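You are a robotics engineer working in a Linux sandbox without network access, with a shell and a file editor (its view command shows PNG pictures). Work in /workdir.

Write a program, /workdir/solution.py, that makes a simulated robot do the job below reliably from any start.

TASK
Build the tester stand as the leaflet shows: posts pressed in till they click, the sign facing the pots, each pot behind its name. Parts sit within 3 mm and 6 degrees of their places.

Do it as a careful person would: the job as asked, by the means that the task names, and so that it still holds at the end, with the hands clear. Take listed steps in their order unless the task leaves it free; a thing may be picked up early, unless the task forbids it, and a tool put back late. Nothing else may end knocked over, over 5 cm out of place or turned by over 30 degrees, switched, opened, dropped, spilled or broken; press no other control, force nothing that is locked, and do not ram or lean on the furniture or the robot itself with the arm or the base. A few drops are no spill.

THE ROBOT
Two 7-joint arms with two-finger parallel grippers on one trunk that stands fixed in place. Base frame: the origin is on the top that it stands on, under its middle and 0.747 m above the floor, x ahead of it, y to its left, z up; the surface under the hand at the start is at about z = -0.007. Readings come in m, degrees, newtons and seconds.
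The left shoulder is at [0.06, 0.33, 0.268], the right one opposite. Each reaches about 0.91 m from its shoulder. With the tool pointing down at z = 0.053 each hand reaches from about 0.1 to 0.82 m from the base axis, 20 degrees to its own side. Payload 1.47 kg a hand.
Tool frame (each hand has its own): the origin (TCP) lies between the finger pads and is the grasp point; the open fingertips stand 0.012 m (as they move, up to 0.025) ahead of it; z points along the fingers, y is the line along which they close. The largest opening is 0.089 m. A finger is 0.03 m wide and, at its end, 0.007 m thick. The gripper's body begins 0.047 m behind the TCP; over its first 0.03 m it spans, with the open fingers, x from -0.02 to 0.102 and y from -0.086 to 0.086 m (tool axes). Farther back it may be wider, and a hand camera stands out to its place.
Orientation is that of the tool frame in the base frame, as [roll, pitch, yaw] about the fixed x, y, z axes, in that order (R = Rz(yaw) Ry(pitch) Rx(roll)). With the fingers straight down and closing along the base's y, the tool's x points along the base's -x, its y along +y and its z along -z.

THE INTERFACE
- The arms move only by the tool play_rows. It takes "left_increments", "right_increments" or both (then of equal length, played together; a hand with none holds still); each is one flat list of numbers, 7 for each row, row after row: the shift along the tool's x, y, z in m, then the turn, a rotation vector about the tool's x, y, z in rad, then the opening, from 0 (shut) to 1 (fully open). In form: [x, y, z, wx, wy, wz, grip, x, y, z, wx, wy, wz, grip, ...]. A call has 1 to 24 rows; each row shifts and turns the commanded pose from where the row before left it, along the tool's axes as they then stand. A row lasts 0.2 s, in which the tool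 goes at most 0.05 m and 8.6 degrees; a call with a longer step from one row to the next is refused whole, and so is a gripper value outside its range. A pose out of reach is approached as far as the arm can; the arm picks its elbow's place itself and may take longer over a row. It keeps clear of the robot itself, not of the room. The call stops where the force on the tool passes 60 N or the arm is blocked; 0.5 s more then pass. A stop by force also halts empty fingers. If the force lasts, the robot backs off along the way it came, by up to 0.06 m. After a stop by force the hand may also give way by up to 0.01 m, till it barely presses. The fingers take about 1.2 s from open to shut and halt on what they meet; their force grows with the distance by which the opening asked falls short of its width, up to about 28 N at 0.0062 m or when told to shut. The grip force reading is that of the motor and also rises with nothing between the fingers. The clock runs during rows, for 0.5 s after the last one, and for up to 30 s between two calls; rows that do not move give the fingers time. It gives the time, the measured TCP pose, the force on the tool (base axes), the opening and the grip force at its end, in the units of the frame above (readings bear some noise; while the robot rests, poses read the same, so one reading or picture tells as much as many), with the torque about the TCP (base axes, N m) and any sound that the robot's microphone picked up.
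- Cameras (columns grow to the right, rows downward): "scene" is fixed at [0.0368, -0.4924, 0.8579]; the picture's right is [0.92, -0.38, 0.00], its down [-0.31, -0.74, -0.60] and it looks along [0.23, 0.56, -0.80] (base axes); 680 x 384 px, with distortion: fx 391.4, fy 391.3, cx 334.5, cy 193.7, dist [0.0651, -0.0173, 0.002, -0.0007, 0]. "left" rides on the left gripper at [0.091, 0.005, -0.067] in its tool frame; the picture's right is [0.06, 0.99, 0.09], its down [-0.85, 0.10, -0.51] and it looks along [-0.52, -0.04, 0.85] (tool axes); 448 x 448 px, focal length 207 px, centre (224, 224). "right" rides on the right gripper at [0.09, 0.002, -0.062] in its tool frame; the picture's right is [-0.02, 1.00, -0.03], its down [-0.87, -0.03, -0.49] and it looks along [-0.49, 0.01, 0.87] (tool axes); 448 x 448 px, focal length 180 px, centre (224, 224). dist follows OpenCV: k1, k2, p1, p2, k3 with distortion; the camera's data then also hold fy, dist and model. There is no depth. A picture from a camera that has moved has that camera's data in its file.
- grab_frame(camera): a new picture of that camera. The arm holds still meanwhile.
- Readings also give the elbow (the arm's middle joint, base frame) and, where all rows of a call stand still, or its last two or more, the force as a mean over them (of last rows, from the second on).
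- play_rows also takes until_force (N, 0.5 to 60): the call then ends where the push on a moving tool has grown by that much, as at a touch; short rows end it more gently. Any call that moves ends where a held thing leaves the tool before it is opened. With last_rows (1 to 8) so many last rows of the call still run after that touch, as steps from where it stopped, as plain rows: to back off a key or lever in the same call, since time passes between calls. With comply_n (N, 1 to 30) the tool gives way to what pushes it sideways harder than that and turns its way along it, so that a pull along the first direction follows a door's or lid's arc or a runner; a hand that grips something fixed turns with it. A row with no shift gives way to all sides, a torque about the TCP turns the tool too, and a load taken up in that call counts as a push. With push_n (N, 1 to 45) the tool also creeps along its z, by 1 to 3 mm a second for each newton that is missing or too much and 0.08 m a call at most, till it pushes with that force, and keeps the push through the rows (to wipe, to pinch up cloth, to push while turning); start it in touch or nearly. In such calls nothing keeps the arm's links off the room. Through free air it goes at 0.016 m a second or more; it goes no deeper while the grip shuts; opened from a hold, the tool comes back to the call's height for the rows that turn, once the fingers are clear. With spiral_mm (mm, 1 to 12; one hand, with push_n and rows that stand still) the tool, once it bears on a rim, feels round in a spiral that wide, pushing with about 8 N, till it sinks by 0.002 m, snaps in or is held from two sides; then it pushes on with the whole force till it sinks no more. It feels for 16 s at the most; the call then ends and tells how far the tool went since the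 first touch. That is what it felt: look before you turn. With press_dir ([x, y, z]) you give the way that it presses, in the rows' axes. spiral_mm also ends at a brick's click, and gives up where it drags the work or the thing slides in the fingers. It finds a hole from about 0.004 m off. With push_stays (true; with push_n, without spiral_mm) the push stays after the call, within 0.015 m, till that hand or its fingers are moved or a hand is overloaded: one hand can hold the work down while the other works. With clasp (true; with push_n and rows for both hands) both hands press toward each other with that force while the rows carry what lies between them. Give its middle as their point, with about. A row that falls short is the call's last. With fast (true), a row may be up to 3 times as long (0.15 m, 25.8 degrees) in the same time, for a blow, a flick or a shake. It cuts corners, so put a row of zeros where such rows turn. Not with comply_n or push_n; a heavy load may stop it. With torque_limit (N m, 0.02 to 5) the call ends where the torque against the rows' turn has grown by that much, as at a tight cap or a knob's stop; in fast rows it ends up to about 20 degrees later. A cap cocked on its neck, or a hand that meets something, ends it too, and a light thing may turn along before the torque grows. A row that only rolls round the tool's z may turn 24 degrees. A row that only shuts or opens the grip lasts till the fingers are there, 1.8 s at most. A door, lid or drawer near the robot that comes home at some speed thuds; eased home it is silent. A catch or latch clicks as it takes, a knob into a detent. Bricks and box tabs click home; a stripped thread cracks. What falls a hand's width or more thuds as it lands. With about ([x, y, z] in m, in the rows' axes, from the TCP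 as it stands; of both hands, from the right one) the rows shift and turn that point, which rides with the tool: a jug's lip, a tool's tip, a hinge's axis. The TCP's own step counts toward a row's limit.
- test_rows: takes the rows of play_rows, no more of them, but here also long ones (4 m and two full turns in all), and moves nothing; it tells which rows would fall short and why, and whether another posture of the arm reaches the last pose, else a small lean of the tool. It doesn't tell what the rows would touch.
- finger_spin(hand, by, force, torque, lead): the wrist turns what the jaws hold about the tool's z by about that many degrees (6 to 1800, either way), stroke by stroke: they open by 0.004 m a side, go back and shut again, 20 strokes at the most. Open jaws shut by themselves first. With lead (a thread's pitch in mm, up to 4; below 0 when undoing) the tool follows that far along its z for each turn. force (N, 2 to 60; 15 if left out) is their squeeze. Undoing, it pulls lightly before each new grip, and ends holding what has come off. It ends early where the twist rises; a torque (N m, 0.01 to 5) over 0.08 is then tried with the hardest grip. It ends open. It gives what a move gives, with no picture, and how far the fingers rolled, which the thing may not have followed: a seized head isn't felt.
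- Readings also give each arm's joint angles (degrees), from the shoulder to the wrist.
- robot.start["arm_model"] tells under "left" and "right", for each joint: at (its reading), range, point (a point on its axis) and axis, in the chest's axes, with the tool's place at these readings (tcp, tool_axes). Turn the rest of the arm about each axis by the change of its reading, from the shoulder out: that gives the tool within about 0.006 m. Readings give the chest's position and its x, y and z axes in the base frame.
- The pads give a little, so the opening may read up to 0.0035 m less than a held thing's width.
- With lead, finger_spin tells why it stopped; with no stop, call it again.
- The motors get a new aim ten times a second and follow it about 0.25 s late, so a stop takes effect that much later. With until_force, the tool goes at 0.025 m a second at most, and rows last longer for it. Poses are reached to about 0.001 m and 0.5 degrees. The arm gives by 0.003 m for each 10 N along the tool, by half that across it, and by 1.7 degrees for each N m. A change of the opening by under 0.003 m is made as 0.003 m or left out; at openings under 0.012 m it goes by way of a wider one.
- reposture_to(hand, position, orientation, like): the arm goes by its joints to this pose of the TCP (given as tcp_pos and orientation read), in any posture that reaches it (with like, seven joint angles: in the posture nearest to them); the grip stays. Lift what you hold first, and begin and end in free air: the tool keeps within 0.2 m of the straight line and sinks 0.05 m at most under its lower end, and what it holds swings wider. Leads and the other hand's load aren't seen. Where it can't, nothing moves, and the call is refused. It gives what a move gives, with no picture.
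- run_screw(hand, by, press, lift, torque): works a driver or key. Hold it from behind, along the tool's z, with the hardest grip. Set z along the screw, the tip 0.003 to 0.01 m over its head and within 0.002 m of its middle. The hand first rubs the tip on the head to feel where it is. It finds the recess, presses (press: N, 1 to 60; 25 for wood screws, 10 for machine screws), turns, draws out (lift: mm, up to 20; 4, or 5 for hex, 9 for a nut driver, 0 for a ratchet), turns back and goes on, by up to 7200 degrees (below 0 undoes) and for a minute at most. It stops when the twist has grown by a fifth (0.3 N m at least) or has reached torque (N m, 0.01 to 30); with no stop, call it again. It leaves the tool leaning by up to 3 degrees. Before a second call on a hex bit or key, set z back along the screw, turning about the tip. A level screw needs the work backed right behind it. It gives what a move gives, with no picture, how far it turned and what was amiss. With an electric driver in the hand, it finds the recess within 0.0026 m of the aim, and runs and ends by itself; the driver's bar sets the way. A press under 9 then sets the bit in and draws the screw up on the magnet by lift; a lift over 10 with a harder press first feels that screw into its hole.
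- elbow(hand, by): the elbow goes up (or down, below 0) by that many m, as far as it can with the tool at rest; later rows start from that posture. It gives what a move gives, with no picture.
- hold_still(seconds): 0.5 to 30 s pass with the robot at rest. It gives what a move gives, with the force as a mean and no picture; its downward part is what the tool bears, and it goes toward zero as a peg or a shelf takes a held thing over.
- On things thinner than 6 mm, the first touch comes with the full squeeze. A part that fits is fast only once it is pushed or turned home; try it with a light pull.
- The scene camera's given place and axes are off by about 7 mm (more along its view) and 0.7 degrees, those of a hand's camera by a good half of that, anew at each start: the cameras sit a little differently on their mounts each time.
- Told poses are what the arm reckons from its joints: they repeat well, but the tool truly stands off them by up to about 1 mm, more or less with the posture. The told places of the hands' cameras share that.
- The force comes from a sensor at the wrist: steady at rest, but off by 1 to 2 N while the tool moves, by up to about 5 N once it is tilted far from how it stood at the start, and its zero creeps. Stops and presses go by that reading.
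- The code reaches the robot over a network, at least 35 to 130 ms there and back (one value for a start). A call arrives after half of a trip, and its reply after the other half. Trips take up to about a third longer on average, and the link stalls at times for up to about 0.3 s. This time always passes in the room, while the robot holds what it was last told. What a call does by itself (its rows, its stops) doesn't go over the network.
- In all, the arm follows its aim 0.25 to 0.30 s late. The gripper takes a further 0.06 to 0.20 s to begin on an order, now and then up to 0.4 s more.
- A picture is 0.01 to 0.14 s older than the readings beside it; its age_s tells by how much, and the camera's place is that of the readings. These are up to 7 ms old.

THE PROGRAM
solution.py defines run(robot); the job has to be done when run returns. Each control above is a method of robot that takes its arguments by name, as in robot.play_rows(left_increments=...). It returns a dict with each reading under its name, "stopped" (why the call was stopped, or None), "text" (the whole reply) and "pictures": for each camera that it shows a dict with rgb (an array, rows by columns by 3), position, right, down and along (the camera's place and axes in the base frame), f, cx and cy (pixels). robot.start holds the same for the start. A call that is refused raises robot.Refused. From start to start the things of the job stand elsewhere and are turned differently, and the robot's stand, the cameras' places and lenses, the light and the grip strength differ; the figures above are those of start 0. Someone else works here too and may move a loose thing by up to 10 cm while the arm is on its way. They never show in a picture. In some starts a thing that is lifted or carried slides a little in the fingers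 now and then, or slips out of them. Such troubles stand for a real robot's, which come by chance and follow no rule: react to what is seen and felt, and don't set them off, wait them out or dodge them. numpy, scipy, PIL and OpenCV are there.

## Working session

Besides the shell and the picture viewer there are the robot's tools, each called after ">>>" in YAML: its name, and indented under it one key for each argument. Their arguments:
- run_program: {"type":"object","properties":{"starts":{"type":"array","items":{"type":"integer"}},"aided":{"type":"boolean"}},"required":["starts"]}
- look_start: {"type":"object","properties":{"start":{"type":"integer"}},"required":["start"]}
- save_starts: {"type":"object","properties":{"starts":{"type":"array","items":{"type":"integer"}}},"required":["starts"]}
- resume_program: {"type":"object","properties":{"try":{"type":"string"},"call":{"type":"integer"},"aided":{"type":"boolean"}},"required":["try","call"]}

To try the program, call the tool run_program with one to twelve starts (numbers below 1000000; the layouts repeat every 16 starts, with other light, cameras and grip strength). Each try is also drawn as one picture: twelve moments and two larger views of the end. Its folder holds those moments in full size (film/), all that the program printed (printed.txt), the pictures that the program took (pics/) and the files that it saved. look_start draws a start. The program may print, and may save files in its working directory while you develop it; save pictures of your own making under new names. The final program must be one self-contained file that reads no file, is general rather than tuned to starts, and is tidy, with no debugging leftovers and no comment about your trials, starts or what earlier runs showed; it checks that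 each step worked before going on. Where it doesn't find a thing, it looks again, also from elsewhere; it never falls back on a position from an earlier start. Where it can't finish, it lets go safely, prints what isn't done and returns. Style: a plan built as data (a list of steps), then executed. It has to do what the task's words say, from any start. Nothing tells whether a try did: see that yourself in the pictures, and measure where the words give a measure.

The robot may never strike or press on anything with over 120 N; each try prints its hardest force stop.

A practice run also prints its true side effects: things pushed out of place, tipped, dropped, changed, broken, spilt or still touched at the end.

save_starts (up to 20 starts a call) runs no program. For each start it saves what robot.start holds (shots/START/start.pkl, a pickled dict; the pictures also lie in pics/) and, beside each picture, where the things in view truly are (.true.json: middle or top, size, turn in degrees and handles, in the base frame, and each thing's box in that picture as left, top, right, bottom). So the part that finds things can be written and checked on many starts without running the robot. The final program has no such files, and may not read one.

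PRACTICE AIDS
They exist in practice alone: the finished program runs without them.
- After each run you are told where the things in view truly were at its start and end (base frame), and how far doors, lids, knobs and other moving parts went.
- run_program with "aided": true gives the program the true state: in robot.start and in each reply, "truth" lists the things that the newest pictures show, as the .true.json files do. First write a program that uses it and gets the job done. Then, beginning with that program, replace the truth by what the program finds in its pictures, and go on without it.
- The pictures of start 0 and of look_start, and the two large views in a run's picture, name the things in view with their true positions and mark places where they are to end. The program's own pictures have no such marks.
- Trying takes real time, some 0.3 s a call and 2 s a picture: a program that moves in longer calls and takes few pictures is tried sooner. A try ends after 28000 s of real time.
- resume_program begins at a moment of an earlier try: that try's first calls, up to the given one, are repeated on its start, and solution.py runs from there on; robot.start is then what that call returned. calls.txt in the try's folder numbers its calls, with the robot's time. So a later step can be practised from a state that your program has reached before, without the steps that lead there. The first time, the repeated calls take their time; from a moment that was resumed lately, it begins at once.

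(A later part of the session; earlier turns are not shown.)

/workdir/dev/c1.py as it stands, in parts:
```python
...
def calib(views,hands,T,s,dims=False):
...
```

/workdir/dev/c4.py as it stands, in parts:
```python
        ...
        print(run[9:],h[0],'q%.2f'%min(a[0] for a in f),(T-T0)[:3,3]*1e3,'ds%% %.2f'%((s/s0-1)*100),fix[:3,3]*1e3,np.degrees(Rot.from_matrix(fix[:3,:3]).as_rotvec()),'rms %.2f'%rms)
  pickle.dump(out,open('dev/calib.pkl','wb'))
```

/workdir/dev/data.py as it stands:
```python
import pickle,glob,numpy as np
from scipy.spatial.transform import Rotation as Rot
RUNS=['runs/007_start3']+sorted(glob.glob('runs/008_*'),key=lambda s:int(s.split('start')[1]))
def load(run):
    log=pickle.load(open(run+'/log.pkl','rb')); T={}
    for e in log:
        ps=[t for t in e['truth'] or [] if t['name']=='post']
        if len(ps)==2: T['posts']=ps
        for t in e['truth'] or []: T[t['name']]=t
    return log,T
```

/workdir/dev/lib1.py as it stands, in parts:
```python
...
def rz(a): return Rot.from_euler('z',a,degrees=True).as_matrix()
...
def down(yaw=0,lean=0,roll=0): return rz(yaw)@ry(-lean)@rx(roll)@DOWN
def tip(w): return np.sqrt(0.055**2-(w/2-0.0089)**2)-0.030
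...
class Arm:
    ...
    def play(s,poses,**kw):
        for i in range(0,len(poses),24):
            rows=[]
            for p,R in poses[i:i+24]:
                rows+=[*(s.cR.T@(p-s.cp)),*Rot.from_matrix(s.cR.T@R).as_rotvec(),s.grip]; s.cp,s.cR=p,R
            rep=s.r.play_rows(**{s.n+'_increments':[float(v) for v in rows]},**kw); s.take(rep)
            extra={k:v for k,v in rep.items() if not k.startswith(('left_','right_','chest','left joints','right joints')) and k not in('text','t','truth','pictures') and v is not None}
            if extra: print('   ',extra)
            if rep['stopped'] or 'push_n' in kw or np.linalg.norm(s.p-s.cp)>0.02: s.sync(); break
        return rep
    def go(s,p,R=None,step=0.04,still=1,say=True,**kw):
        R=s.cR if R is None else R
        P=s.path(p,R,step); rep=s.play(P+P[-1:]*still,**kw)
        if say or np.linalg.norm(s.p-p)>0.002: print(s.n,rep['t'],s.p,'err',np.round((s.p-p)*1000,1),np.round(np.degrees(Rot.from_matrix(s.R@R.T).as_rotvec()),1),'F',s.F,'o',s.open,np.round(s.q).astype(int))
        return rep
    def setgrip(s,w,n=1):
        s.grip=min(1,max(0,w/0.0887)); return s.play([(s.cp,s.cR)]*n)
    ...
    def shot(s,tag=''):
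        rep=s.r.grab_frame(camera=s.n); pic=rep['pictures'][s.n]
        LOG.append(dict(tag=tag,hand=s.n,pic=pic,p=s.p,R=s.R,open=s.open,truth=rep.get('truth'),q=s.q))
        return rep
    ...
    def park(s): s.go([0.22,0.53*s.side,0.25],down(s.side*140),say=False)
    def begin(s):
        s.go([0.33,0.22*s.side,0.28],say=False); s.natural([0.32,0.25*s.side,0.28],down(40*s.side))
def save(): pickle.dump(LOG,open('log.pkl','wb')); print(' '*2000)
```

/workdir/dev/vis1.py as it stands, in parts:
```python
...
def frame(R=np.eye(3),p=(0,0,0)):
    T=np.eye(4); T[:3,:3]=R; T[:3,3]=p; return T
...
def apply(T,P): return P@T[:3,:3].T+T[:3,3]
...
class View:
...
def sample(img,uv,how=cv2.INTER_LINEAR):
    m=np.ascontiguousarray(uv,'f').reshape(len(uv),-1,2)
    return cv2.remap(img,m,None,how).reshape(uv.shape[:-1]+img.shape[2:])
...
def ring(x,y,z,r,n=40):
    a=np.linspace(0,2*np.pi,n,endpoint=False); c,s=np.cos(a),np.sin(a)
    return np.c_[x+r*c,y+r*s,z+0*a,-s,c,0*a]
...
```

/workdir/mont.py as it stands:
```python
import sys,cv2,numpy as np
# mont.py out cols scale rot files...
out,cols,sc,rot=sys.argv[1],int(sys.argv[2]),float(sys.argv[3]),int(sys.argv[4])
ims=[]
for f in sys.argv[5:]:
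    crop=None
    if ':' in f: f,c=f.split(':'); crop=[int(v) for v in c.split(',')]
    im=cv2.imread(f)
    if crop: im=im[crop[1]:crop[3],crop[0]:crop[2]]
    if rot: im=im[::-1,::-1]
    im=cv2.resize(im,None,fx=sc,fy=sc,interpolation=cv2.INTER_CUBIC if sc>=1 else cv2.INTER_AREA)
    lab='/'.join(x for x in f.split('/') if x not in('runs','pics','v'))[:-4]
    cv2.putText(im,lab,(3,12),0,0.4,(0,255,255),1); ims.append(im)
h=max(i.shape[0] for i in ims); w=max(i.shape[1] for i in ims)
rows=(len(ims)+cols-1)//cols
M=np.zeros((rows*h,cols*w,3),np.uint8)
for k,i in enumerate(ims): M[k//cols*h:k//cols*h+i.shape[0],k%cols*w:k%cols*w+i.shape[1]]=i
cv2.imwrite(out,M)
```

```bash
cd /workdir
python3 - <<'E'
import pickle,numpy as np
o=pickle.load(open('dev/calib.pkl','rb'))
open('dev/k13.py','w').write('CAL='+repr({h:(o['runs/008_start13',h][0].tolist(),float(o['runs/008_start13',h][1])) for h in('left','right')})+'\n')
s=open('dev/lib1.py').read().replace("'left joints',","'head','left joints',"); open('dev/lib1.py','w').write(s)
E
cat > dev/e5.py <<'E'
def run(robot):
    L=Arm(robot,'left'); Rr=Arm(robot,'right')
    T={t['name']:t for t in robot.start['truth']}; posts=[t for t in robot.start['truth'] if t['name']=='post']
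    s=.956
    def B(A,x,y,z=0): return (np.array(CAL[A.n][0])@[x*s/1e3,y*s/1e3,z*s/1e3,1])[:3]
    def tr(n,A):
        print('  TRUTH',[(t['centre'],t['yaw'],t['tilt'],t['foot_top_z']) for t in A.shot('chk '+n)['truth'] if t['name']==n])
    def pick(A,c,ztip,R,w,wo):
        p=np.array([c[0],c[1],ztip+tip(w)]); A.grip=wo/.0887
        A.go(p+[0,0,.1],R,say=False); A.go(p,step=.02,say=False); A.shot('pre'); r=A.setgrip(0,2); print('grip',A.open,r[A.n+'_grasp_force'],A.F); A.go(p+[0,0,.11],step=.02,say=False); A.shot('held')
    def show(A,O,R):
        sd=A.side
        A.go([0.29,0.06*sd,0.17],R,say=False)
        O.go([0.29,-0.13*sd,0.2],down(90*sd,60),say=False); O.go([0.29,-0.03*sd,0.19],down(90*sd,75),say=False); O.shot('side'); A.shot('sideown'); O.go([0.29,-0.13*sd,0.2],down(90*sd,40),say=False); O.go([0.32,-0.33*sd,0.25],down(-sd*140),say=False); O.park()
    try:
        L.begin(); L.park(); Rr.begin()
        for k,t in enumerate(posts):
            pick(Rr,t['centre'],t['foot_top_z'][1]-.035,down(0),.021,.05)
            if k==0: show(Rr,L,down(0))
            h=B(Rr,95*(2*k-1),46); z0=h[2]+.072*s-.035+.025
            p=np.array([h[0]+.002*k,h[1],z0])
            Rr.go(p+[0,0,.08],down(0),say=False); Rr.go(p+[0,0,.005],step=.02); Rr.shot('over')
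            Rr.go(p-[0,0,.014],step=.002,still=0,until_force=4); print('depth',(z0-Rr.p[2])*1e3)
            if k==0:
                for f in (5,10,15,20,30,45):
                    r=Rr.play([(Rr.cp,Rr.cR)]*6,push_n=f); print(f,r['t'],'depth %.1f'%((z0-Rr.p[2])*1e3),Rr.F)
            else:
                r=Rr.play([(Rr.cp,Rr.cR)]*6,push_n=45,spiral_mm=4); print(r['t'],'depth %.1f'%((z0-Rr.p[2])*1e3),Rr.F,Rr.p-p)
            Rr.setgrip(.05); Rr.go(Rr.cp+[0,0,.09],step=.02,say=False); tr('post',Rr)
        Rr.go([0.32,-0.33,0.25],down(-140),say=False); Rr.park()
        t=T['top shelf']; L.go([0.32,0.33,0.25],down(90),say=False)
        pick(L,t['centre'],t['foot_top_z'][0],down(t['yaw']+180),.05,.075)
        h=B(L,0,46); yb=np.degrees(np.arctan2(CAL['left'][0][1][0],CAL['left'][0][0][0]))
        z0=h[2]+.062*s+tip(.05); p=np.array([h[0],h[1],z0])
        L.go(p+[0,0,.05],down(yb+180),say=False); L.go(p+[0,0,.006],step=.02); L.shot('over')
        L.go(p-[0,0,.016],step=.002,still=0,until_force=4); print('depth',(z0-L.p[2])*1e3)
        r=L.play([(L.cp,L.cR)]*6,push_n=20,spiral_mm=3); print(r['t'],'depth %.1f'%((z0-L.p[2])*1e3),L.F,L.p-p)
        L.setgrip(.075); L.go(L.cp+[0,0,.09],step=.02,say=False); tr('top shelf',L)
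        t=T['sign']; L.go([0.32,0.3,0.2],down(90),say=False)
        pick(L,t['centre'],t['foot_top_z'][1]-.03,down(t['yaw']+180),.005,.04)
        show(L,Rr,down(0))
        h=B(L,-30.5,46); z0=h[2]+(.064+.078)*s-.03+.025; p=np.array([h[0],h[1],z0])
        L.go(p+[0,0,.03],down(yb+180),say=False); L.go(p+[0,0,.006],step=.02); L.shot('over')
        L.go(p-[0,0,.02],step=.002,still=0,until_force=4); print('depth',(z0-L.p[2])*1e3)
        r=L.play([(L.cp,L.cR)]*6,push_n=15,spiral_mm=3); print(r['t'],'depth %.1f'%((z0-L.p[2])*1e3),L.F,L.p-p)
        L.setgrip(.04); L.go(L.cp+[0,0,.07],step=.02,say=False); tr('sign',L)
        L.go([0.32,0.33,0.25],down(140),say=False); L.grip=1; L.park()
        for n,x,y,z,H,R in (('spatula cup',51.5,46,64,45,down(90)),('vanilla tester',75,-26,0,40,down(0))):
            t=T[n]; Rr.go([.3,-.2,.2],down(-90 if n[0]=='s' else -20),say=False)
            pick(Rr,t['centre'],t['foot_top_z'][1]-.014,Rr.cR,.04,.06)
            show(Rr,L,down(0)) if 0 else None
            Rr.go([0.29,-0.2,0.27],down(0),say=False)
            L.go([0.3,0.2,0.3],down(270,30),say=False); L.go([0.29,-0.11,0.29],down(270,75),say=False); L.shot('side'); Rr.shot('sideown'); L.go([0.3,0.3,0.3],down(270,0),say=False)
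            h=B(Rr,x,y,z); z0=h[2]+H*s/1e3-.014+tip(.04); p=np.array([h[0],h[1],z0])
            Rr.go([p[0],p[1]-.05,.2],down(-270) if n[0]=='s' else R,say=False); Rr.go(p+[0,0,.03],say=False); Rr.go(p+[0,0,.006],step=.02); Rr.shot('over')
            Rr.go(p-[0,0,.025],step=.002,still=0,until_force=3); print('depth',(z0-Rr.p[2])*1e3)
            r=Rr.play([(Rr.cp,Rr.cR)]*6,push_n=10,spiral_mm=3); print(r['t'],'depth %.1f'%((z0-Rr.p[2])*1e3),Rr.F,Rr.p-p)
            Rr.setgrip(.06); Rr.go([*Rr.cp[:2],.2],step=.02,say=False); tr(n,Rr)
        robot.grab_frame(camera='scene')
    finally: save()
E
cat dev/lib1.py dev/k13.py dev/e5.py > solution.py
```

```text
(no output)
```

>>> run_program:
  starts: [13]
  aided: true

```text
start 13: the program ran to its end; ended at 289 s after 135 calls; force stops 0; side effects: none; picture: runs/009_start13/film.png
truly, at the start (base frame, m): top shelf middle [0.27, 0.278, 0.015], turned -96.0 degrees; sign middle [0.375, 0.266, 0.037], turned -96.0 degrees; spatula cup middle [0.231, -0.22, 0.02], turned 61.0 degrees; lemongrass tester middle [0.235, -0.335, 0.017], turned -137.0 degrees; turmeric tester middle [0.215, -0.285, 0.017], turned 152.0 degrees; vanilla tester middle [0.304, -0.366, 0.017], turned 29.0 degrees; post middle [0.325, -0.224, 0.037], turned 151.0 degrees; post middle [0.318, -0.285, 0.037], turned -96.0 degrees; tester stand leaflet middle [0.523, -0.022, 0.131], turned -97.0 degrees; ribbon reel middle [0.526, -0.454, 0.007], turned -115.0 degrees; card pack middle [0.598, -0.327, 0.01], turned -99.0 degrees; twine spool middle [0.613, -0.568, 0.037], turned -95.0 degrees; tester pot tray middle [0.261, -0.279, 0.004], turned -96.0 degrees; tester stand base middle [0.266, -0.01, 0.002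], turned -96.0 degrees
truly, at the end (base frame, m): top shelf middle [0.306, -0.01, 0.064], turned -98.0 degrees; sign middle [0.316, 0.017, 0.107], turned -100.0 degrees; spatula cup middle [0.299, -0.058, 0.07], turned -120.0 degrees; lemongrass tester middle [0.235, -0.336, 0.017], turned -137.0 degrees; turmeric tester middle [0.215, -0.285, 0.017], turned 152.0 degrees; vanilla tester middle [0.229, -0.073, 0.018], turned 51.0 degrees; post middle [0.319, 0.079, 0.035], turned 149.0 degrees; post middle [0.294, -0.1, 0.035], turned -100.0 degrees; tester stand base middle [0.263, -0.004, 0.002], turned -98.0 degrees; tester pot tray middle [0.261, -0.279, 0.004], turned -97.0 degrees; tester board tray middle [0.318, 0.273, 0.003], turned -96.0 degrees; tester stand leaflet middle [0.523, -0.022, 0.131], turned -97.0 degrees
tool got"}
right 267.3 [ 0.2329 -0.0794  0.0581] err [-0.1  0.3 24.2] [-0.1  0.  -0.1] F [-0.3 -0.5  0.3] o 0.0412 [127 -44 -80 157 -60  52 -82]
depth 0.7862566668996664
    {'the right tool went since the first touch': [0.0021, -0.0026, -0.0001]}
284.6 depth 1.0 [ 1.3 -0.5  7.9] [ 0.0022 -0.0016 -0.001 ]
right 288.8 [ 0.2349 -0.0828  0.197 ] err [-0.3 -1.5 -3. ] [0.  0.1 0.8] F [-0.2 -0.4 -0.3] o 0.0605 [117 -54 -52 148 -41  76 -88]
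  TRUTH [([0.229, -0.073, 0.018], 51.0, 0, [-0.001, 0.037])]
```

```bash
cd /workdir && D=runs/$(ls runs | tail -1); echo $D; cat $D/printed.txt | cut -c1-330
```

```text
runs/009_start13
natural left 4.0 [19.7, -41.8, -2.1, 143.7, -1.3, 77.9, -121.6] [-0.0003  0.0007 -0.0001] None
natural right 11.4 [19.9, -41.5, -1.9, 143.5, -1.5, 78.1, -121.6] [0.     0.0001 0.    ] None
grip 0.0208 23.1 [-0.3 -0.3  0.1]
right 42.3 [0.3194 0.0738 0.0743] err [-0.4 -0.2 -0.3] [-0.2  0.1  0. ] F [ 0.1 -0.3 -0.1] o 0.0208 [  45   16   12  125   -5   40 -119]
    {'stopped': "stopped in row 9 (right hand): the force on the tool changed by as much as was asked; the commanded pose now lies on the row's line, as far along as the tool got", 'stopped in row 9 (right hand)': "the force on the tool changed by as much as was asked; the commanded pose now lies on the row's line, as far along 
right 44.9 [0.3199 0.0744 0.0607] err [0.1 0.4 5.1] [-0.1  0.1  0. ] F [-0.1 -0.4  0.8] o 0.0208 [  45   17   12  126   -6   38 -118]
depth 8.909991426593274
5 46.8 depth 8.9 [-1.2 -1.9  4.8]
10 48.6 depth 9.0 [-1.  -3.1  8.5]
15 50.5 depth 9.1 [-3.6 -4.8 14.8]
20 52.4 depth 9.2 [-3.8 -6.7 20.4]
    {'heard': 'snap'}
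30 54.2 depth 10.4 [ -8.3 -14.2  30.8]
45 56.1 depth 33.7 [ -2.6 -10.2  30.4]
right 60.3 [0.3197 0.0738 0.1102] err [ -4.1  -1.9 -15.7] [0. 0. 0.] F [-0.1 -0.4  0.1] o 0.0505 [  43   11   14  124   -4   45 -120]
  TRUTH [([0.319, 0.076, 0.035], 151.0, 0, [0.0, 0.069]), ([0.318, -0.285, 0.037], -96.0, 0, [0.003, 0.072])]
right 63.4 [ 0.3129 -0.2867  0.1461] err [ -5.1  -1.7 -15.9] [-0.  -0.   0.1] F [-0.1 -0.1  0.1] o 0.0505 [  21  -40  -12  164   -9   55 -163]
right 65.3 [ 0.3128 -0.2869  0.0463] err [ -5.2  -1.9 -15.7] [-0.  -0.   0.1] F [-0.1 -0.4  0.2] o 0.0505 [  22  -19  -15  172  -11   28 -163]
grip 0.0208 23.1 [-0.4  0.6  0.4]
right 69.2 [ 0.3132 -0.2868  0.1562] err [ -4.8  -1.8 -15.8] [-0.  -0.   0.1] F [ 0.2 -0.3 -0.1] o 0.0208 [  22  -41  -12  163  -10   57 -162]
right 71.9 [ 0.2971 -0.1089  0.1333] err [ -4.1  -2.4 -16.3] [-0.  -0.   0.1] F [-0.1 -0.6  0. ] o 0.0208 [  38  -20    5  154    2   46 -139]
right 73.7 [ 0.2967 -0.109   0.0588] err [ -4.5  -2.5 -15.8] [-0.  -0.   0.1] F [ 0.1 -0.3  0. ] o 0.0208 [  38   -8    5  158    1   30 -138]
    {'stopped': "stopped in row 5 (right hand): the force on the tool changed by as much as was asked; the commanded pose now lies on the row's line, as far along as the tool got", 'stopped in row 5 (right hand)': "the force on the tool changed by as much as was asked; the commanded pose now lies on the row's line, as far along 
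right 75.5 [ 0.2971 -0.1085  0.054 ] err [-4.1 -2.  -1.6] [-0.  -0.   0.1] F [-0.2 -0.3  1.7] o 0.0208 [  38   -7    5  158    1   28 -138]
depth 15.609991426593272
    {'stopped': 'stopped in row 6 (right hand): it sank and bears again, or is held from two sides; the commanded pose is now the measured one', 'the right tool went since the first touch': [-0.003, 0.0021, -0.0181], 'heard': 'snap', 'stopped in row 6 (right hand)': 'it sank and bears again, or is held from two sides; the comman
82.1 depth 33.7 [-2.1 -2.   4.1] [-0.007   0.0001 -0.0337]
  TRUTH [([0.319, 0.074, 0.035], 151.0, 0, [0.0, 0.069]), ([0.298, -0.106, 0.035], -98.0, 0, [0.0, 0.069])]
right 91.2 [ 0.3199 -0.328   0.2508] err [-0.1  2.   0.8] [ 0.1 -0.2  0.1] F [-0.2  0.2 -0.1] o 0.0505 [ -7 -45   6 150   4  75 -44]
right 93.3 [ 0.2204 -0.5281  0.2507] err [0.4 1.9 0.7] [-0.  -0.4  0.3] F [ 0.  -0.2  0. ] o 0.0505 [-22 -50 -22 150 -17  78 -73]
grip 0.0499 23.3 [-0.3  0.   0.6]
left 107.5 [ 0.3093 -0.0154  0.0977] err [-0.2  0.2 -0.5] [ 0.1  0.2 -0.2] F [-0.1  0.  -0.3] o 0.0499 [ 22   4  32 136  -3  40 -40]
    {'stopped': "stopped in row 12 (left hand): the force on the tool changed by as much as was asked; the commanded pose now lies on the row's line, as far along as the tool got", 'stopped in row 12 (left hand)': "the force on the tool changed by as much as was asked; the commanded pose now lies on the row's line, as far along 
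left 110.6 [ 0.3089 -0.0156  0.0812] err [-0.6 -0.   5. ] [-0.3  0.2  0.1] F [-0.3  0.5  0.5] o 0.0496 [ 22   7  32 137  -5  37 -38]
depth 11.042383367988545
    {'the left tool went since the first touch': [-0.0037, 0.0064, -0.0017]}
127.8 depth 12.7 [-2.4  3.6 10.2] [-0.0042  0.006  -0.0127]
left 131.6 [ 0.3055 -0.01    0.1661] err [ 0.2 -0.4 -3.4] [ 0.1  0.1 -1.5] F [-0.1  0.   0. ] o 0.0753 [ 21  -6  32 133   5  52 -50]
  TRUTH [([0.305, -0.01, 0.064], -98.0, 0, [0.058, 0.07])]
left 134.2 [0.328  0.2998 0.1973] err [ 8.  -0.2 -2.7] [ 0.2  0.3 -1.5] F [-0.4 -0.2  0.4] o 0.0753 [  6 -40   1 156   0  64 -85]
left 135.5 [0.3819 0.2635 0.1666] err [ 6.9 -2.5 -3. ] [ 0.3  0.2 -1.7] F [-0.8  0.1  0.2] o 0.04 [  9 -23   3 150   1  53 -87]
left 137.3 [0.3817 0.2641 0.0661] err [ 6.7 -1.9 -3.5] [ 0.2  0.3 -1.5] F [-0.4 -0.1  0.3] o 0.04 [  9  -8   3 157   0  32 -86]
grip 0.0053 21.5 [-8.   0.5  4.9]
left 141.4 [0.3822 0.2635 0.1769] err [ 7.2 -2.5 -2.7] [ 0.2  0.3 -1.4] F [-0.4 -0.1 -0.2] o 0.0047 [ 10 -24   2 149   1  55 -86]
left 144.5 [0.291  0.06   0.1664] err [ 1.   0.  -3.6] [ 0.2  0.2 -1.4] F [-0.1  0.1 -0.1] o 0.0047 [  39  -18   10  145    4   52 -135]
right 150.8 [ 0.2884 -0.1281  0.2003] err [-1.6  1.9  0.3] [-0.3 -0.3  0.3] F [ 0.3 -0.2 -0.1] o 0.0505 [-20 -41  21 169  75  82  50]
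right 152.3 [ 0.2881 -0.0284  0.1896] err [-1.9  1.6 -0.4] [-0.3 -0.1  0.2] F [-0.1 -0.3 -0.1] o 0.0505 [ -9 -23  32 167 105  76  36]
right 154.4 [ 0.2888 -0.1283  0.2001] err [-1.2  1.7  0.1] [-0.1 -0.5  0.2] F [-0.1  0.   0. ] o 0.0505 [-15 -51  28 164  65  75  68]
right 159.7 [ 0.3191 -0.3281  0.2506] err [-0.9  1.9  0.6] [-0.  -0.3  0.4] F [ 0.1 -0.2  0.1] o 0.0505 [ -7 -45   6 150   4  75 -45]
right 161.9 [ 0.2192 -0.5281  0.2507] err [-0.8  1.9  0.7] [ 0.  -0.4  0.4] F [ 0.3 -0.1  0.1] o 0.0505 [-21 -50 -23 150 -18  78 -73]
left 164.9 [0.3132 0.0133 0.1672] err [ 0.4 -0.1 -3.9] [-0.1  0.3 -1.4] F [-0.3  0.1 -0.3] o 0.0047 [ 30  -8  21 136   4  52 -50]
left 166.2 [0.3132 0.0133 0.1429] err [ 0.4 -0.1 -4.2] [ 0.1  0.4 -1.5] F [0.1 0.1 0. ] o 0.0047 [ 30  -6  21 138   3  48 -49]
    {'stopped': "stopped in row 6 (left hand): the force on the tool changed by as much as was asked; the commanded pose now lies on the row's line, as far along as the tool got", 'stopped in row 6 (left hand)': "the force on the tool changed by as much as was asked; the commanded pose now lies on the row's line, as far along as
left 168.2 [0.3135 0.0129 0.1362] err [ 0.7 -0.5 15.1] [ 0.1  0.4 -1.5] F [-0.4 -0.1  0.8] o 0.0047 [ 30  -5  21 138   3  47 -49]
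depth 4.931604708607596
    {'the left tool went since the first touch': [-0.0004, -0.0027, -0.0002]}
185.6 depth 5.3 [1.7 0.5 6.1] [ 0.0011 -0.004  -0.0053]
left 189.1 [0.3124 0.0103 0.2017] err [-1.5  0.9 -4.1] [0.4 0.6 1. ] F [-0.1 -0.1  0.1] o 0.04 [ 30 -10  20 132   4  58 -50]
  TRUTH [([0.314, 0.011, 0.107], -99.0, 0, [0.07, 0.144])]
left 192.1 [0.3123 0.3309 0.2477] err [-7.7  0.9 -2.3] [0.5 0.4 1.2] F [ 0.  -0.3  0.5] o 0.04 [  4 -46  -3 151  -3  75 -36]
left 194.3 [0.2089 0.5291 0.2495] err [-11.1  -0.9  -0.5] [0.1 0.3 1.1] F [ 0.1 -0.1  0.3] o 0.0887 [-11 -56 -30 150 -25  83 -65]
right 197.0 [ 0.297  -0.1969  0.2004] err [-3.   3.1  0.4] [ 0.1 -0.1  0.2] F [-0.1 -0.6 -0.2] o 0.0505 [ 16 -40  12 156   8  64 -68]
right 198.4 [ 0.2285 -0.2175  0.1508] err [-2.5  2.5 -0.1] [ 0.1 -0.2  0.7] F [ 0.  -0.4  0.2] o 0.0605 [ 22 -58  12 172  12  66 -67]
right 201.4 [ 0.229  -0.2183  0.0516] err [-2.   1.7  0.7] [ 0.  -0.1  0.7] F [-0.5 -0.2  0.1] o 0.0605 [ 82 -70 -72 176 -71  71 -12]
grip 0.0369 22.7 [-0.4 -0.3  0.5]
right 205.2 [ 0.2283 -0.2181  0.1612] err [-2.7  1.9  0.3] [ 0.1 -0.2  0.3] F [-0.2 -0.5 -0.3] o 0.0369 [ 86 -80 -45 167 -44  89 -14]
right 208.6 [ 0.2874 -0.1971  0.2703] err [-2.6  2.9  0.3] [-0.2 -0.4  0.4] F [-0.1 -0.4  0. ] o 0.0369 [117 -84 -43 140 -47 112 -92]
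left 213.5 [0.2961 0.2003 0.297 ] err [-3.9  0.3 -3. ] [0.3 0.5 1.2] F [-0.5 -0.5  0.2] o 0.0887 [-30 -54  21 148  45  95  72]
left 215.9 [ 0.2911 -0.1101  0.2853] err [ 1.1 -0.1 -4.7] [0.6 0.5 1.1] F [-0.8 -0.4  0.5] o 0.0887 [-19 -42  61 151 124  72  64]
left 219.3 [0.2934 0.2998 0.2974] err [-6.6 -0.2 -2.6] [0.3 0.5 0.9] F [ 0.  -0.3  0.3] o 0.0887 [-35 -57  26 143  21  91  71]
right 222.5 [ 0.3008 -0.1122  0.2009] err [-3.1  2.9  0.9] [ 0.1 -0.3  0.4] F [-0.2 -0.4  0. ] o 0.0369 [ 141  -98  -55  139  -67  118 -167]
right 223.8 [ 0.3008 -0.0627  0.1557] err [-3.1  2.4  0.8] [ 0.1 -0.4  0.3] F [-0.2 -0.4 -0.4] o 0.0369 [ 146  -98  -64  138  -76  113 -165]
right 225.1 [ 0.3005 -0.0626  0.1317] err [-3.4  2.5  0.8] [ 0.1 -0.3  0.3] F [-0.2 -0.3 -0.4] o 0.0369 [ 144  -98  -68  140  -79  110 -166]
    {'stopped': "stopped in row 8 (right hand): the force on the tool changed by as much as was asked; the commanded pose now lies on the row's line, as far along as the tool got", 'stopped in row 8 (right hand)': "the force on the tool changed by as much as was asked; the commanded pose now lies on the row's line, as far along 
right 227.5 [ 0.3004 -0.0624  0.1204] err [-3.5  2.7 20.5] [ 0.1 -0.3  0.3] F [-1.  -0.1  0.2] o 0.0369 [ 143  -98  -70  141  -80  109 -166]
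depth 4.450256666899646
    {'stopped': 'stopped in row 6 (right hand): it sank and bears again, or is held from two sides; the commanded pose is now the measured one', 'the right tool went since the first touch': [-0.0004, 0.0012, 0.0003], 'stopped in row 6 (right hand)': 'it sank and bears again, or is held from two sides; the commanded pose is now t
236.5 depth 22.6 [-0.3 -1.   0.4] [-0.0044  0.0047 -0.0226]
  TRUTH [([0.299, -0.058, 0.07], -120.0, 0, [0.049, 0.092])]
grip 0.0412 22.1 [-0.2 -0.1  0.1]
left 255.2 [0.2947 0.1998 0.2968] err [-5.3 -0.2 -3.2] [0.3 0.5 1.1] F [-0.4 -0.7  0.1] o 0.0887 [-28 -54  20 148  44  94  73]
left 257.6 [ 0.2899 -0.1107  0.2843] err [-0.1 -0.7 -5.7] [0.6 0.7 0.9] F [-0.8 -0.3 -0.1] o 0.0887 [-17 -39  60 150 123  71  63]
left 260.9 [0.2934 0.2994 0.2974] err [-6.6 -0.6 -2.6] [0.1 0.4 1. ] F [ 0.1 -0.3  0.4] o 0.0887 [-33 -56  25 143  20  91  72]
right 265.3 [ 0.2325 -0.0801  0.0646] err [-0.5 -0.4 -0.3] [-0.1  0.  -0.1] F [-0.4 -0.4 -0.3] o 0.0412 [126 -45 -78 157 -59  54 -82]
    {'stopped': "stopped in row 6 (right hand): the force on the tool changed by as much as was asked; the commanded pose now lies on the row's line, as far along as the tool got", 'stopped in row 6 (right hand)': "the force on the tool changed by as much as was asked; the commanded pose now lies on the row's line, as far along 
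right 267.3 [ 0.2329 -0.0794  0.0581] err [-0.1  0.3 24.2] [-0.1  0.  -0.1] F [-0.3 -0.5  0.3] o 0.0412 [127 -44 -80 157 -60  52 -82]
depth 0.7862566668996664
    {'the right tool went since the first touch': [0.0021, -0.0026, -0.0001]}
284.6 depth 1.0 [ 1.3 -0.5  7.9] [ 0.0022 -0.0016 -0.001 ]
right 288.8 [ 0.2349 -0.0828  0.197 ] err [-0.3 -1.5 -3. ] [0.  0.1 0.8] F [-0.2 -0.4 -0.3] o 0.0605 [117 -54 -52 148 -41  76 -88]
  TRUTH [([0.229, -0.073, 0.018], 51.0, 0, [-0.001, 0.037])]
                                                                                                                                                                                                                                                                                                                                          
```

```bash
cd /workdir
cat > dev/dump.py <<'E'
import sys,pickle,cv2,os,glob
log=pickle.load(open(sys.argv[1]+'/log.pkl','rb'))
for f in glob.glob('v/d_*'): os.remove(f)
for i,e in enumerate(log):
    cv2.imwrite('v/d_%02d.png'%i,e['pic']['rgb'][...,::-1]); print(i,e['hand'][0],e['tag'],end='; ')
E
python3 dev/dump.py runs/009_start13; python3 - <<'E'
import pickle,os
log=pickle.load(open('runs/009_start13/log.pkl','rb'))
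a=[i for i,e in enumerate(log) if e['tag']=='side']; b=[i for i,e in enumerate(log) if e['tag']=='over']
os.system('python3 mont.py v/a.png 5 0.88 1 '+' '.join('v/d_%02d.png'%i for i in a+b))
E
```

```text
0 r pre; 1 r held; 2 l side; 3 r sideown; 4 r over; 5 r chk post; 6 r pre; 7 r held; 8 r over; 9 r chk post; 10 l pre; 11 l held; 12 l over; 13 l chk top shelf; 14 l pre; 15 l held; 16 r side; 17 l sideown; 18 l over; 19 l chk sign; 20 r pre; 21 r held; 22 l side; 23 r sideown; 24 r over; 25 r chk spatula cup; 26 r pre; 27 r held; 28 l side; 29 r sideown; 30 r over; 31 r chk vanilla tester; 
```

View /workdir/v/a.png

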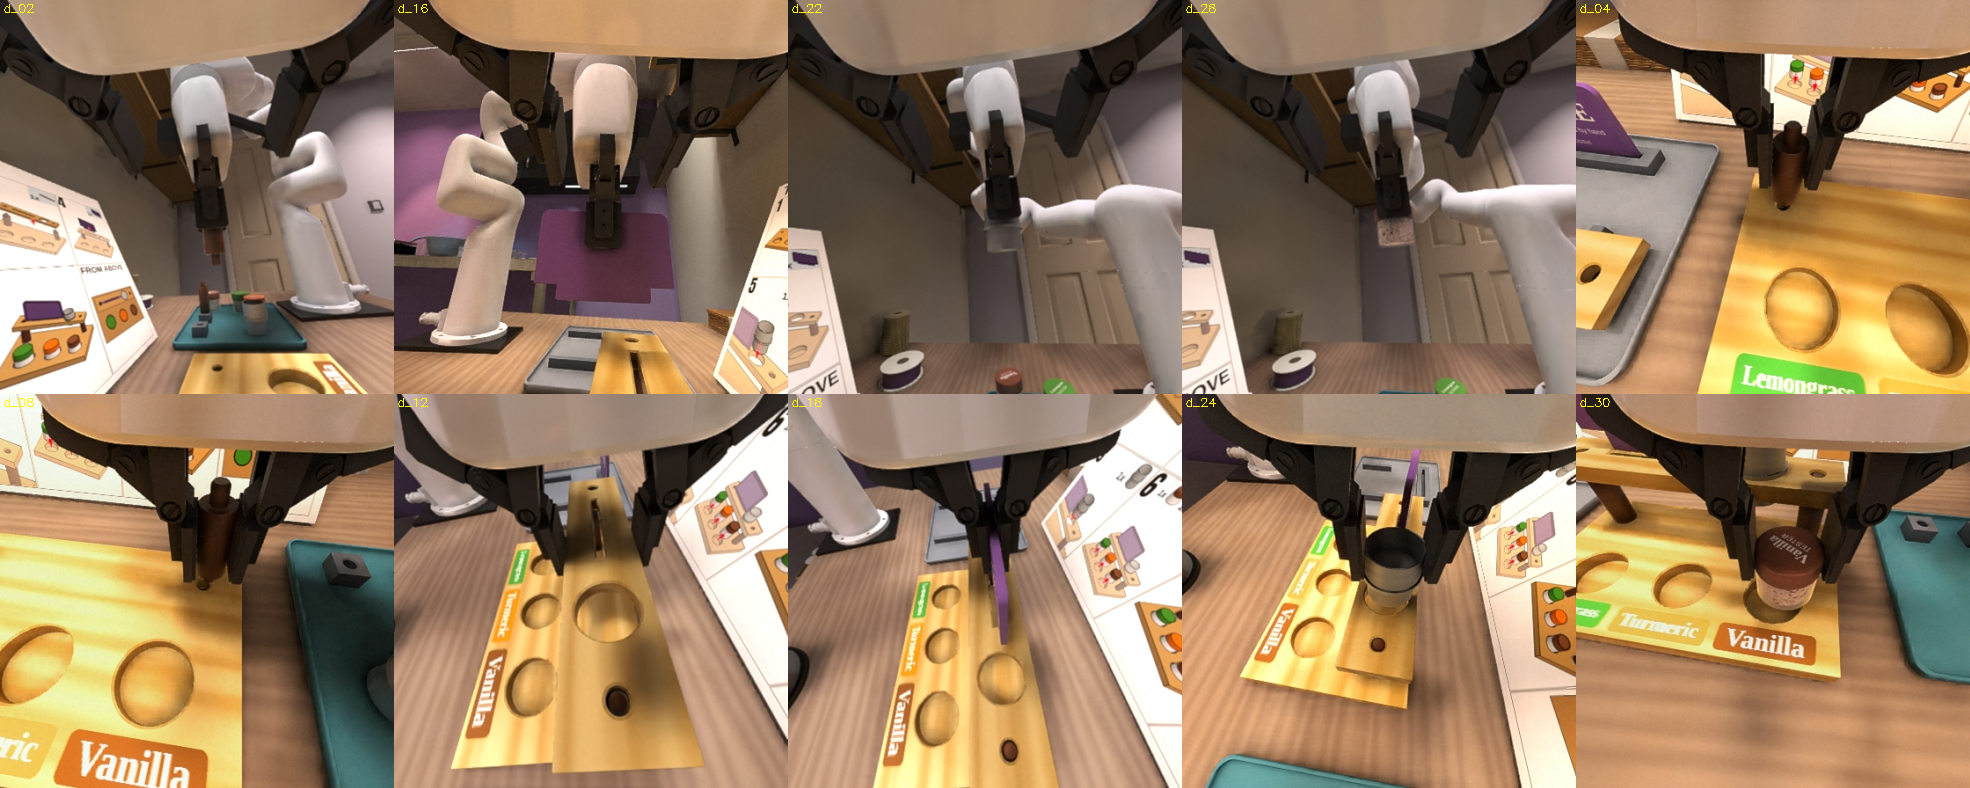

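```bash
cd /workdir && cat > dev/r2.py <<'E'
from c1 import *
cal=pickle.load(open('dev/calib.pkl','rb')); log=pickle.load(open('runs/009_start13/log.pkl','rb')); s=.956
def V(i):
    e=log[i]; return View(e['pic'],frame(e['R'],e['p']),e['open'],cal['runs/008_start13',e['hand']][2],0)
def rectv(v,T,xr,zr,res,s=1,grid=10,gam=.6):
    a,b=np.meshgrid(np.arange(*xr,res),np.arange(*zr,res)); uv=v.px(apply(T,np.stack([a,0*a,b],-1)*s*MM))
    im=(255*(sample(v.rgb,uv,cv2.INTER_CUBIC)[...,::-1]/255.)**gam).astype(np.uint8).copy()
    for x in range(xr[0],xr[1],grid):
        for y in range(zr[0],zr[1],grid): cv2.circle(im,(round((x-xr[0])/res),round((y-zr[0])/res)),1+(x==0)+(y==0),(0,255,0),-1)
    return im
top=np.hstack([rectv(V(2),V(3).tool,(-30,30),(-20,80),.2,s),rectv(V(16),V(17).tool,(-70,70),(-20,80),.2,s),rectv(V(22),V(23).tool,(-40,40),(-20,80),.2,s),rectv(V(28),V(29).tool,(-40,40),(-20,80),.2,s)])
Y=frame(rz(90),[.015,0,0])
l2=pickle.load(open('runs/008_start13/log.pkl','rb')); e=l2[10]; vo=View(e['pic'],frame(e['R'],e['p']),e['open'],cal['runs/008_start13',e['hand']][2],0)
bot=np.hstack([rectv(V(2),V(3).tool,(-100,140),(-220,40),.6,1,20),rectv(vo,vo.tool@Y,(-100,100),(-70,60),.3),rectv(V(4),V(4).tool@Y,(-100,100),(-70,60),.3)])
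bot=np.pad(bot,((0,0),(0,top.shape[1]-bot.shape[1]),(0,0)))
cv2.imwrite('v/a.png',np.vstack([top,bot]))
E
python3 dev/r2.py
```

```text
(no output)
```

View /workdir/v/a.png

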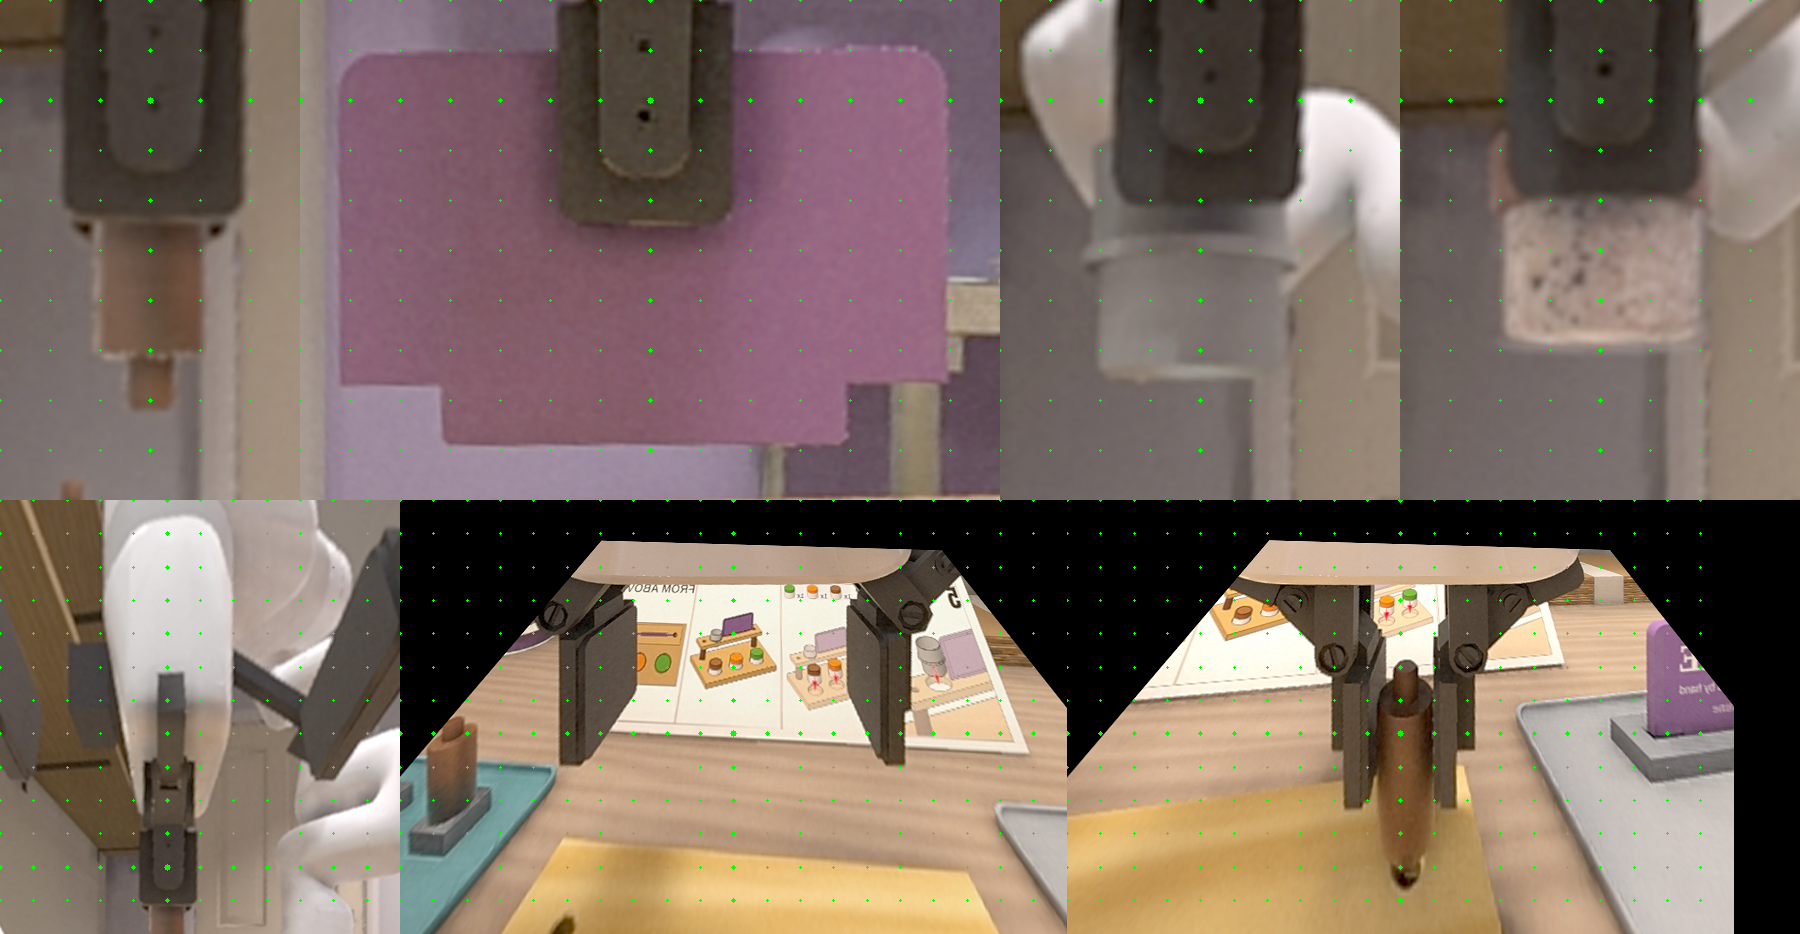

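```bash
cd /workdir
cat > dev/s1.py <<'E'
from c1 import *
cal=pickle.load(open('dev/calib.pkl','rb')); rng=np.random.default_rng(0); ST={}
for run in RUNS:
    log,Tr=load(run); s=Tr['tester stand base']['size'][0]/.25
    pts={}
    disc=ring(0,0,0,.018*s,30)[:,:3]
    for n in('lemongrass tester','turmeric tester','vanilla tester'): pts[n[:5]]=disc+[*Tr[n]['centre'][:2],Tr[n]['foot_top_z'][1]]
    pts['post']=np.vstack([rng.uniform(-.004,.004,(20,3))+t['centre'] for t in Tr['posts']])
    pts['cup']=rng.uniform(-.009,.009,(40,3))+Tr['spatula cup']['centre']
    t=Tr['sign']; pts['sign']=(rng.uniform(-1,1,(40,3))*[.045,0,.015]+[0,0,.01])@rz(t['yaw']).T+t['centre']
    t=Tr['top shelf']; pts['shelf']=np.array([[x,y,.006] for x in np.linspace(-.06,.02,15) for y in(-.014,.014)])@rz(t['yaw']).T+t['centre']
    t=Tr['tester stand base']; pts['table']=np.array([[x,y,-.009] for x in np.linspace(-.1,.3,25) for y in(-.11,-.12)])@rz(t['yaw']).T+t['centre']
    pts['base']=np.array([[x,y,.009] for x in np.linspace(-.07,.07,15) for y in(.02,.04,.06)])@rz(t['yaw']).T+t['centre']
    t=Tr['tester pot tray']; pts['teal']=rng.uniform(-.08,.08,(60,3))*[1,1,0]+t['centre']
    for e in log:
        if e['tag'] in('base','first'): continue
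        v=View(e['pic'],frame(e['R'],e['p']),e['open'],cal[run,e['hand']][2],0); hsv=cv2.cvtColor(v.img/255,cv2.COLOR_RGB2HSV)
        for n,P in pts.items():
            if (n in('sign','shelf'))!=(e['hand']=='left') and n not in('table','base'): continue
            uv=v.px(P); k=sample(v.free,uv,0)>0
            if k.mean()>.6:
                c=sample(hsv,uv,0)[k]; c[:,0]=(c[:,0]+30)%360-30
                ST.setdefault(n,{}).setdefault(run,[]).append(np.median(c,0))
for n,d in ST.items():
    a=np.vstack([x for v in d.values() for x in v]); print(n,len(a),'H',np.percentile(a[:,0],[0,10,50,90,100]).round(),'S',np.percentile(a[:,1],[0,10,50,90,100]),'V',np.percentile(a[:,2],[0,10,50,90,100]))
for run in RUNS: print(run[9:],*[n+' %2.0f %.2f %.2f |'%tuple(np.median(ST[n][run],0)) for n in('table','post','vanil','turme','shelf','cup')])
E
python3 dev/s1.py
```

```text
sign 44 H [268. 272. 283. 297. 315.] S [0.18 0.28 0.36 0.44 0.49] V [0.21 0.24 0.31 0.47 0.66]
shelf 51 H [29. 32. 35. 45. 49.] S [0.44 0.47 0.61 0.68 0.71] V [0.42 0.5  0.67 0.76 0.81]
lemon 50 H [ 94. 100. 106. 115. 118.] S [0.49 0.52 0.6  0.68 0.76] V [0.12 0.32 0.48 0.63 0.7 ]
turme 50 H [22. 26. 30. 36. 40.] S [0.62 0.74 0.85 0.96 0.99] V [0.38 0.62 0.84 0.93 1.  ]
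vanil 51 H [16. 17. 25. 33. 35.] S [0.5  0.59 0.66 0.82 0.92] V [0.15 0.23 0.35 0.48 0.61]
post 52 H [16. 20. 24. 32. 33.] S [0.33 0.42 0.55 0.65 0.71] V [0.12 0.15 0.21 0.31 0.33]
cup 52 H [ 18.  26.  94. 222. 238.] S [0.03 0.04 0.13 0.18 0.25] V [0.14 0.17 0.3  0.48 0.53]
table 30 H [11. 19. 28. 38. 43.] S [0.26 0.28 0.48 0.53 0.58] V [0.43 0.47 0.59 0.7  0.75]
base 16 H [37. 39. 47. 56. 60.] S [0.29 0.34 0.44 0.52 0.54] V [0.66 0.84 0.95 1.   1.  ]
teal 52 H [101. 165. 179. 190. 198.] S [0.34 0.37 0.43 0.52 0.57] V [0.24 0.27 0.37 0.45 0.51]
start3 table 28 0.53 0.65 | post 21 0.59 0.23 | vanil 23 0.66 0.58 | turme 27 0.87 0.71 | shelf 42 0.60 0.62 | cup 50 0.15 0.20 |
start0 table 26 0.26 0.43 | post 31 0.42 0.15 | vanil 34 0.59 0.29 | turme 35 0.85 0.43 | shelf 44 0.48 0.55 | cup 171 0.11 0.31 |
start1 table 37 0.49 0.54 | post 33 0.63 0.31 | vanil 29 0.78 0.39 | turme 35 0.94 0.89 | shelf 30 0.53 0.74 | cup 66 0.08 0.22 |
start2 table 25 0.29 0.59 | post 23 0.40 0.21 | vanil 19 0.52 0.37 | turme 28 0.69 0.74 | shelf 33 0.51 0.74 | cup 227 0.16 0.47 |
start4 table 34 0.49 0.55 | post 26 0.50 0.18 | vanil 34 0.67 0.37 | turme 40 0.89 0.86 | shelf 47 0.63 0.55 | cup 82 0.18 0.16 |
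start5 table 11 0.34 0.58 | post 18 0.53 0.18 | vanil 22 0.65 0.26 | turme 29 0.82 0.90 | shelf 32 0.51 0.45 | cup 208 0.06 0.29 |
start7 table 27 0.45 0.70 | post 23 0.50 0.31 | vanil 25 0.68 0.29 | turme 30 0.87 0.83 | shelf 36 0.65 0.73 | cup 67 0.07 0.49 |
start9 table 43 0.52 0.48 | post 23 0.53 0.19 | vanil 25 0.60 0.37 | turme 30 0.76 0.84 | shelf 38 0.48 0.69 | cup 110 0.14 0.18 |
start10 table 31 0.49 0.64 | post 20 0.55 0.29 | vanil 29 0.81 0.45 | turme 33 0.95 0.86 | shelf 33 0.68 0.69 | cup 28 0.13 0.43 |
start11 table 37 0.48 0.61 | post 31 0.57 0.21 | vanil 27 0.65 0.41 | turme 31 0.84 0.76 | shelf 45 0.65 0.59 | cup 156 0.03 0.33 |
start12 table 29 0.46 0.60 | post 27 0.58 0.24 | vanil 17 0.65 0.34 | turme 23 0.83 0.85 | shelf 32 0.45 0.69 | cup 99 0.05 0.40 |
start13 table 25 0.42 0.73 | post 22 0.66 0.23 | vanil 18 0.69 0.31 | turme 27 0.80 0.95 | shelf 36 0.62 0.68 | cup 26 0.16 0.40 |
start15 table 19 0.58 0.62 | post 29 0.67 0.18 | vanil 31 0.84 0.36 | turme 36 0.97 0.83 | shelf 33 0.70 0.67 | cup 88 0.15 0.18 |
```

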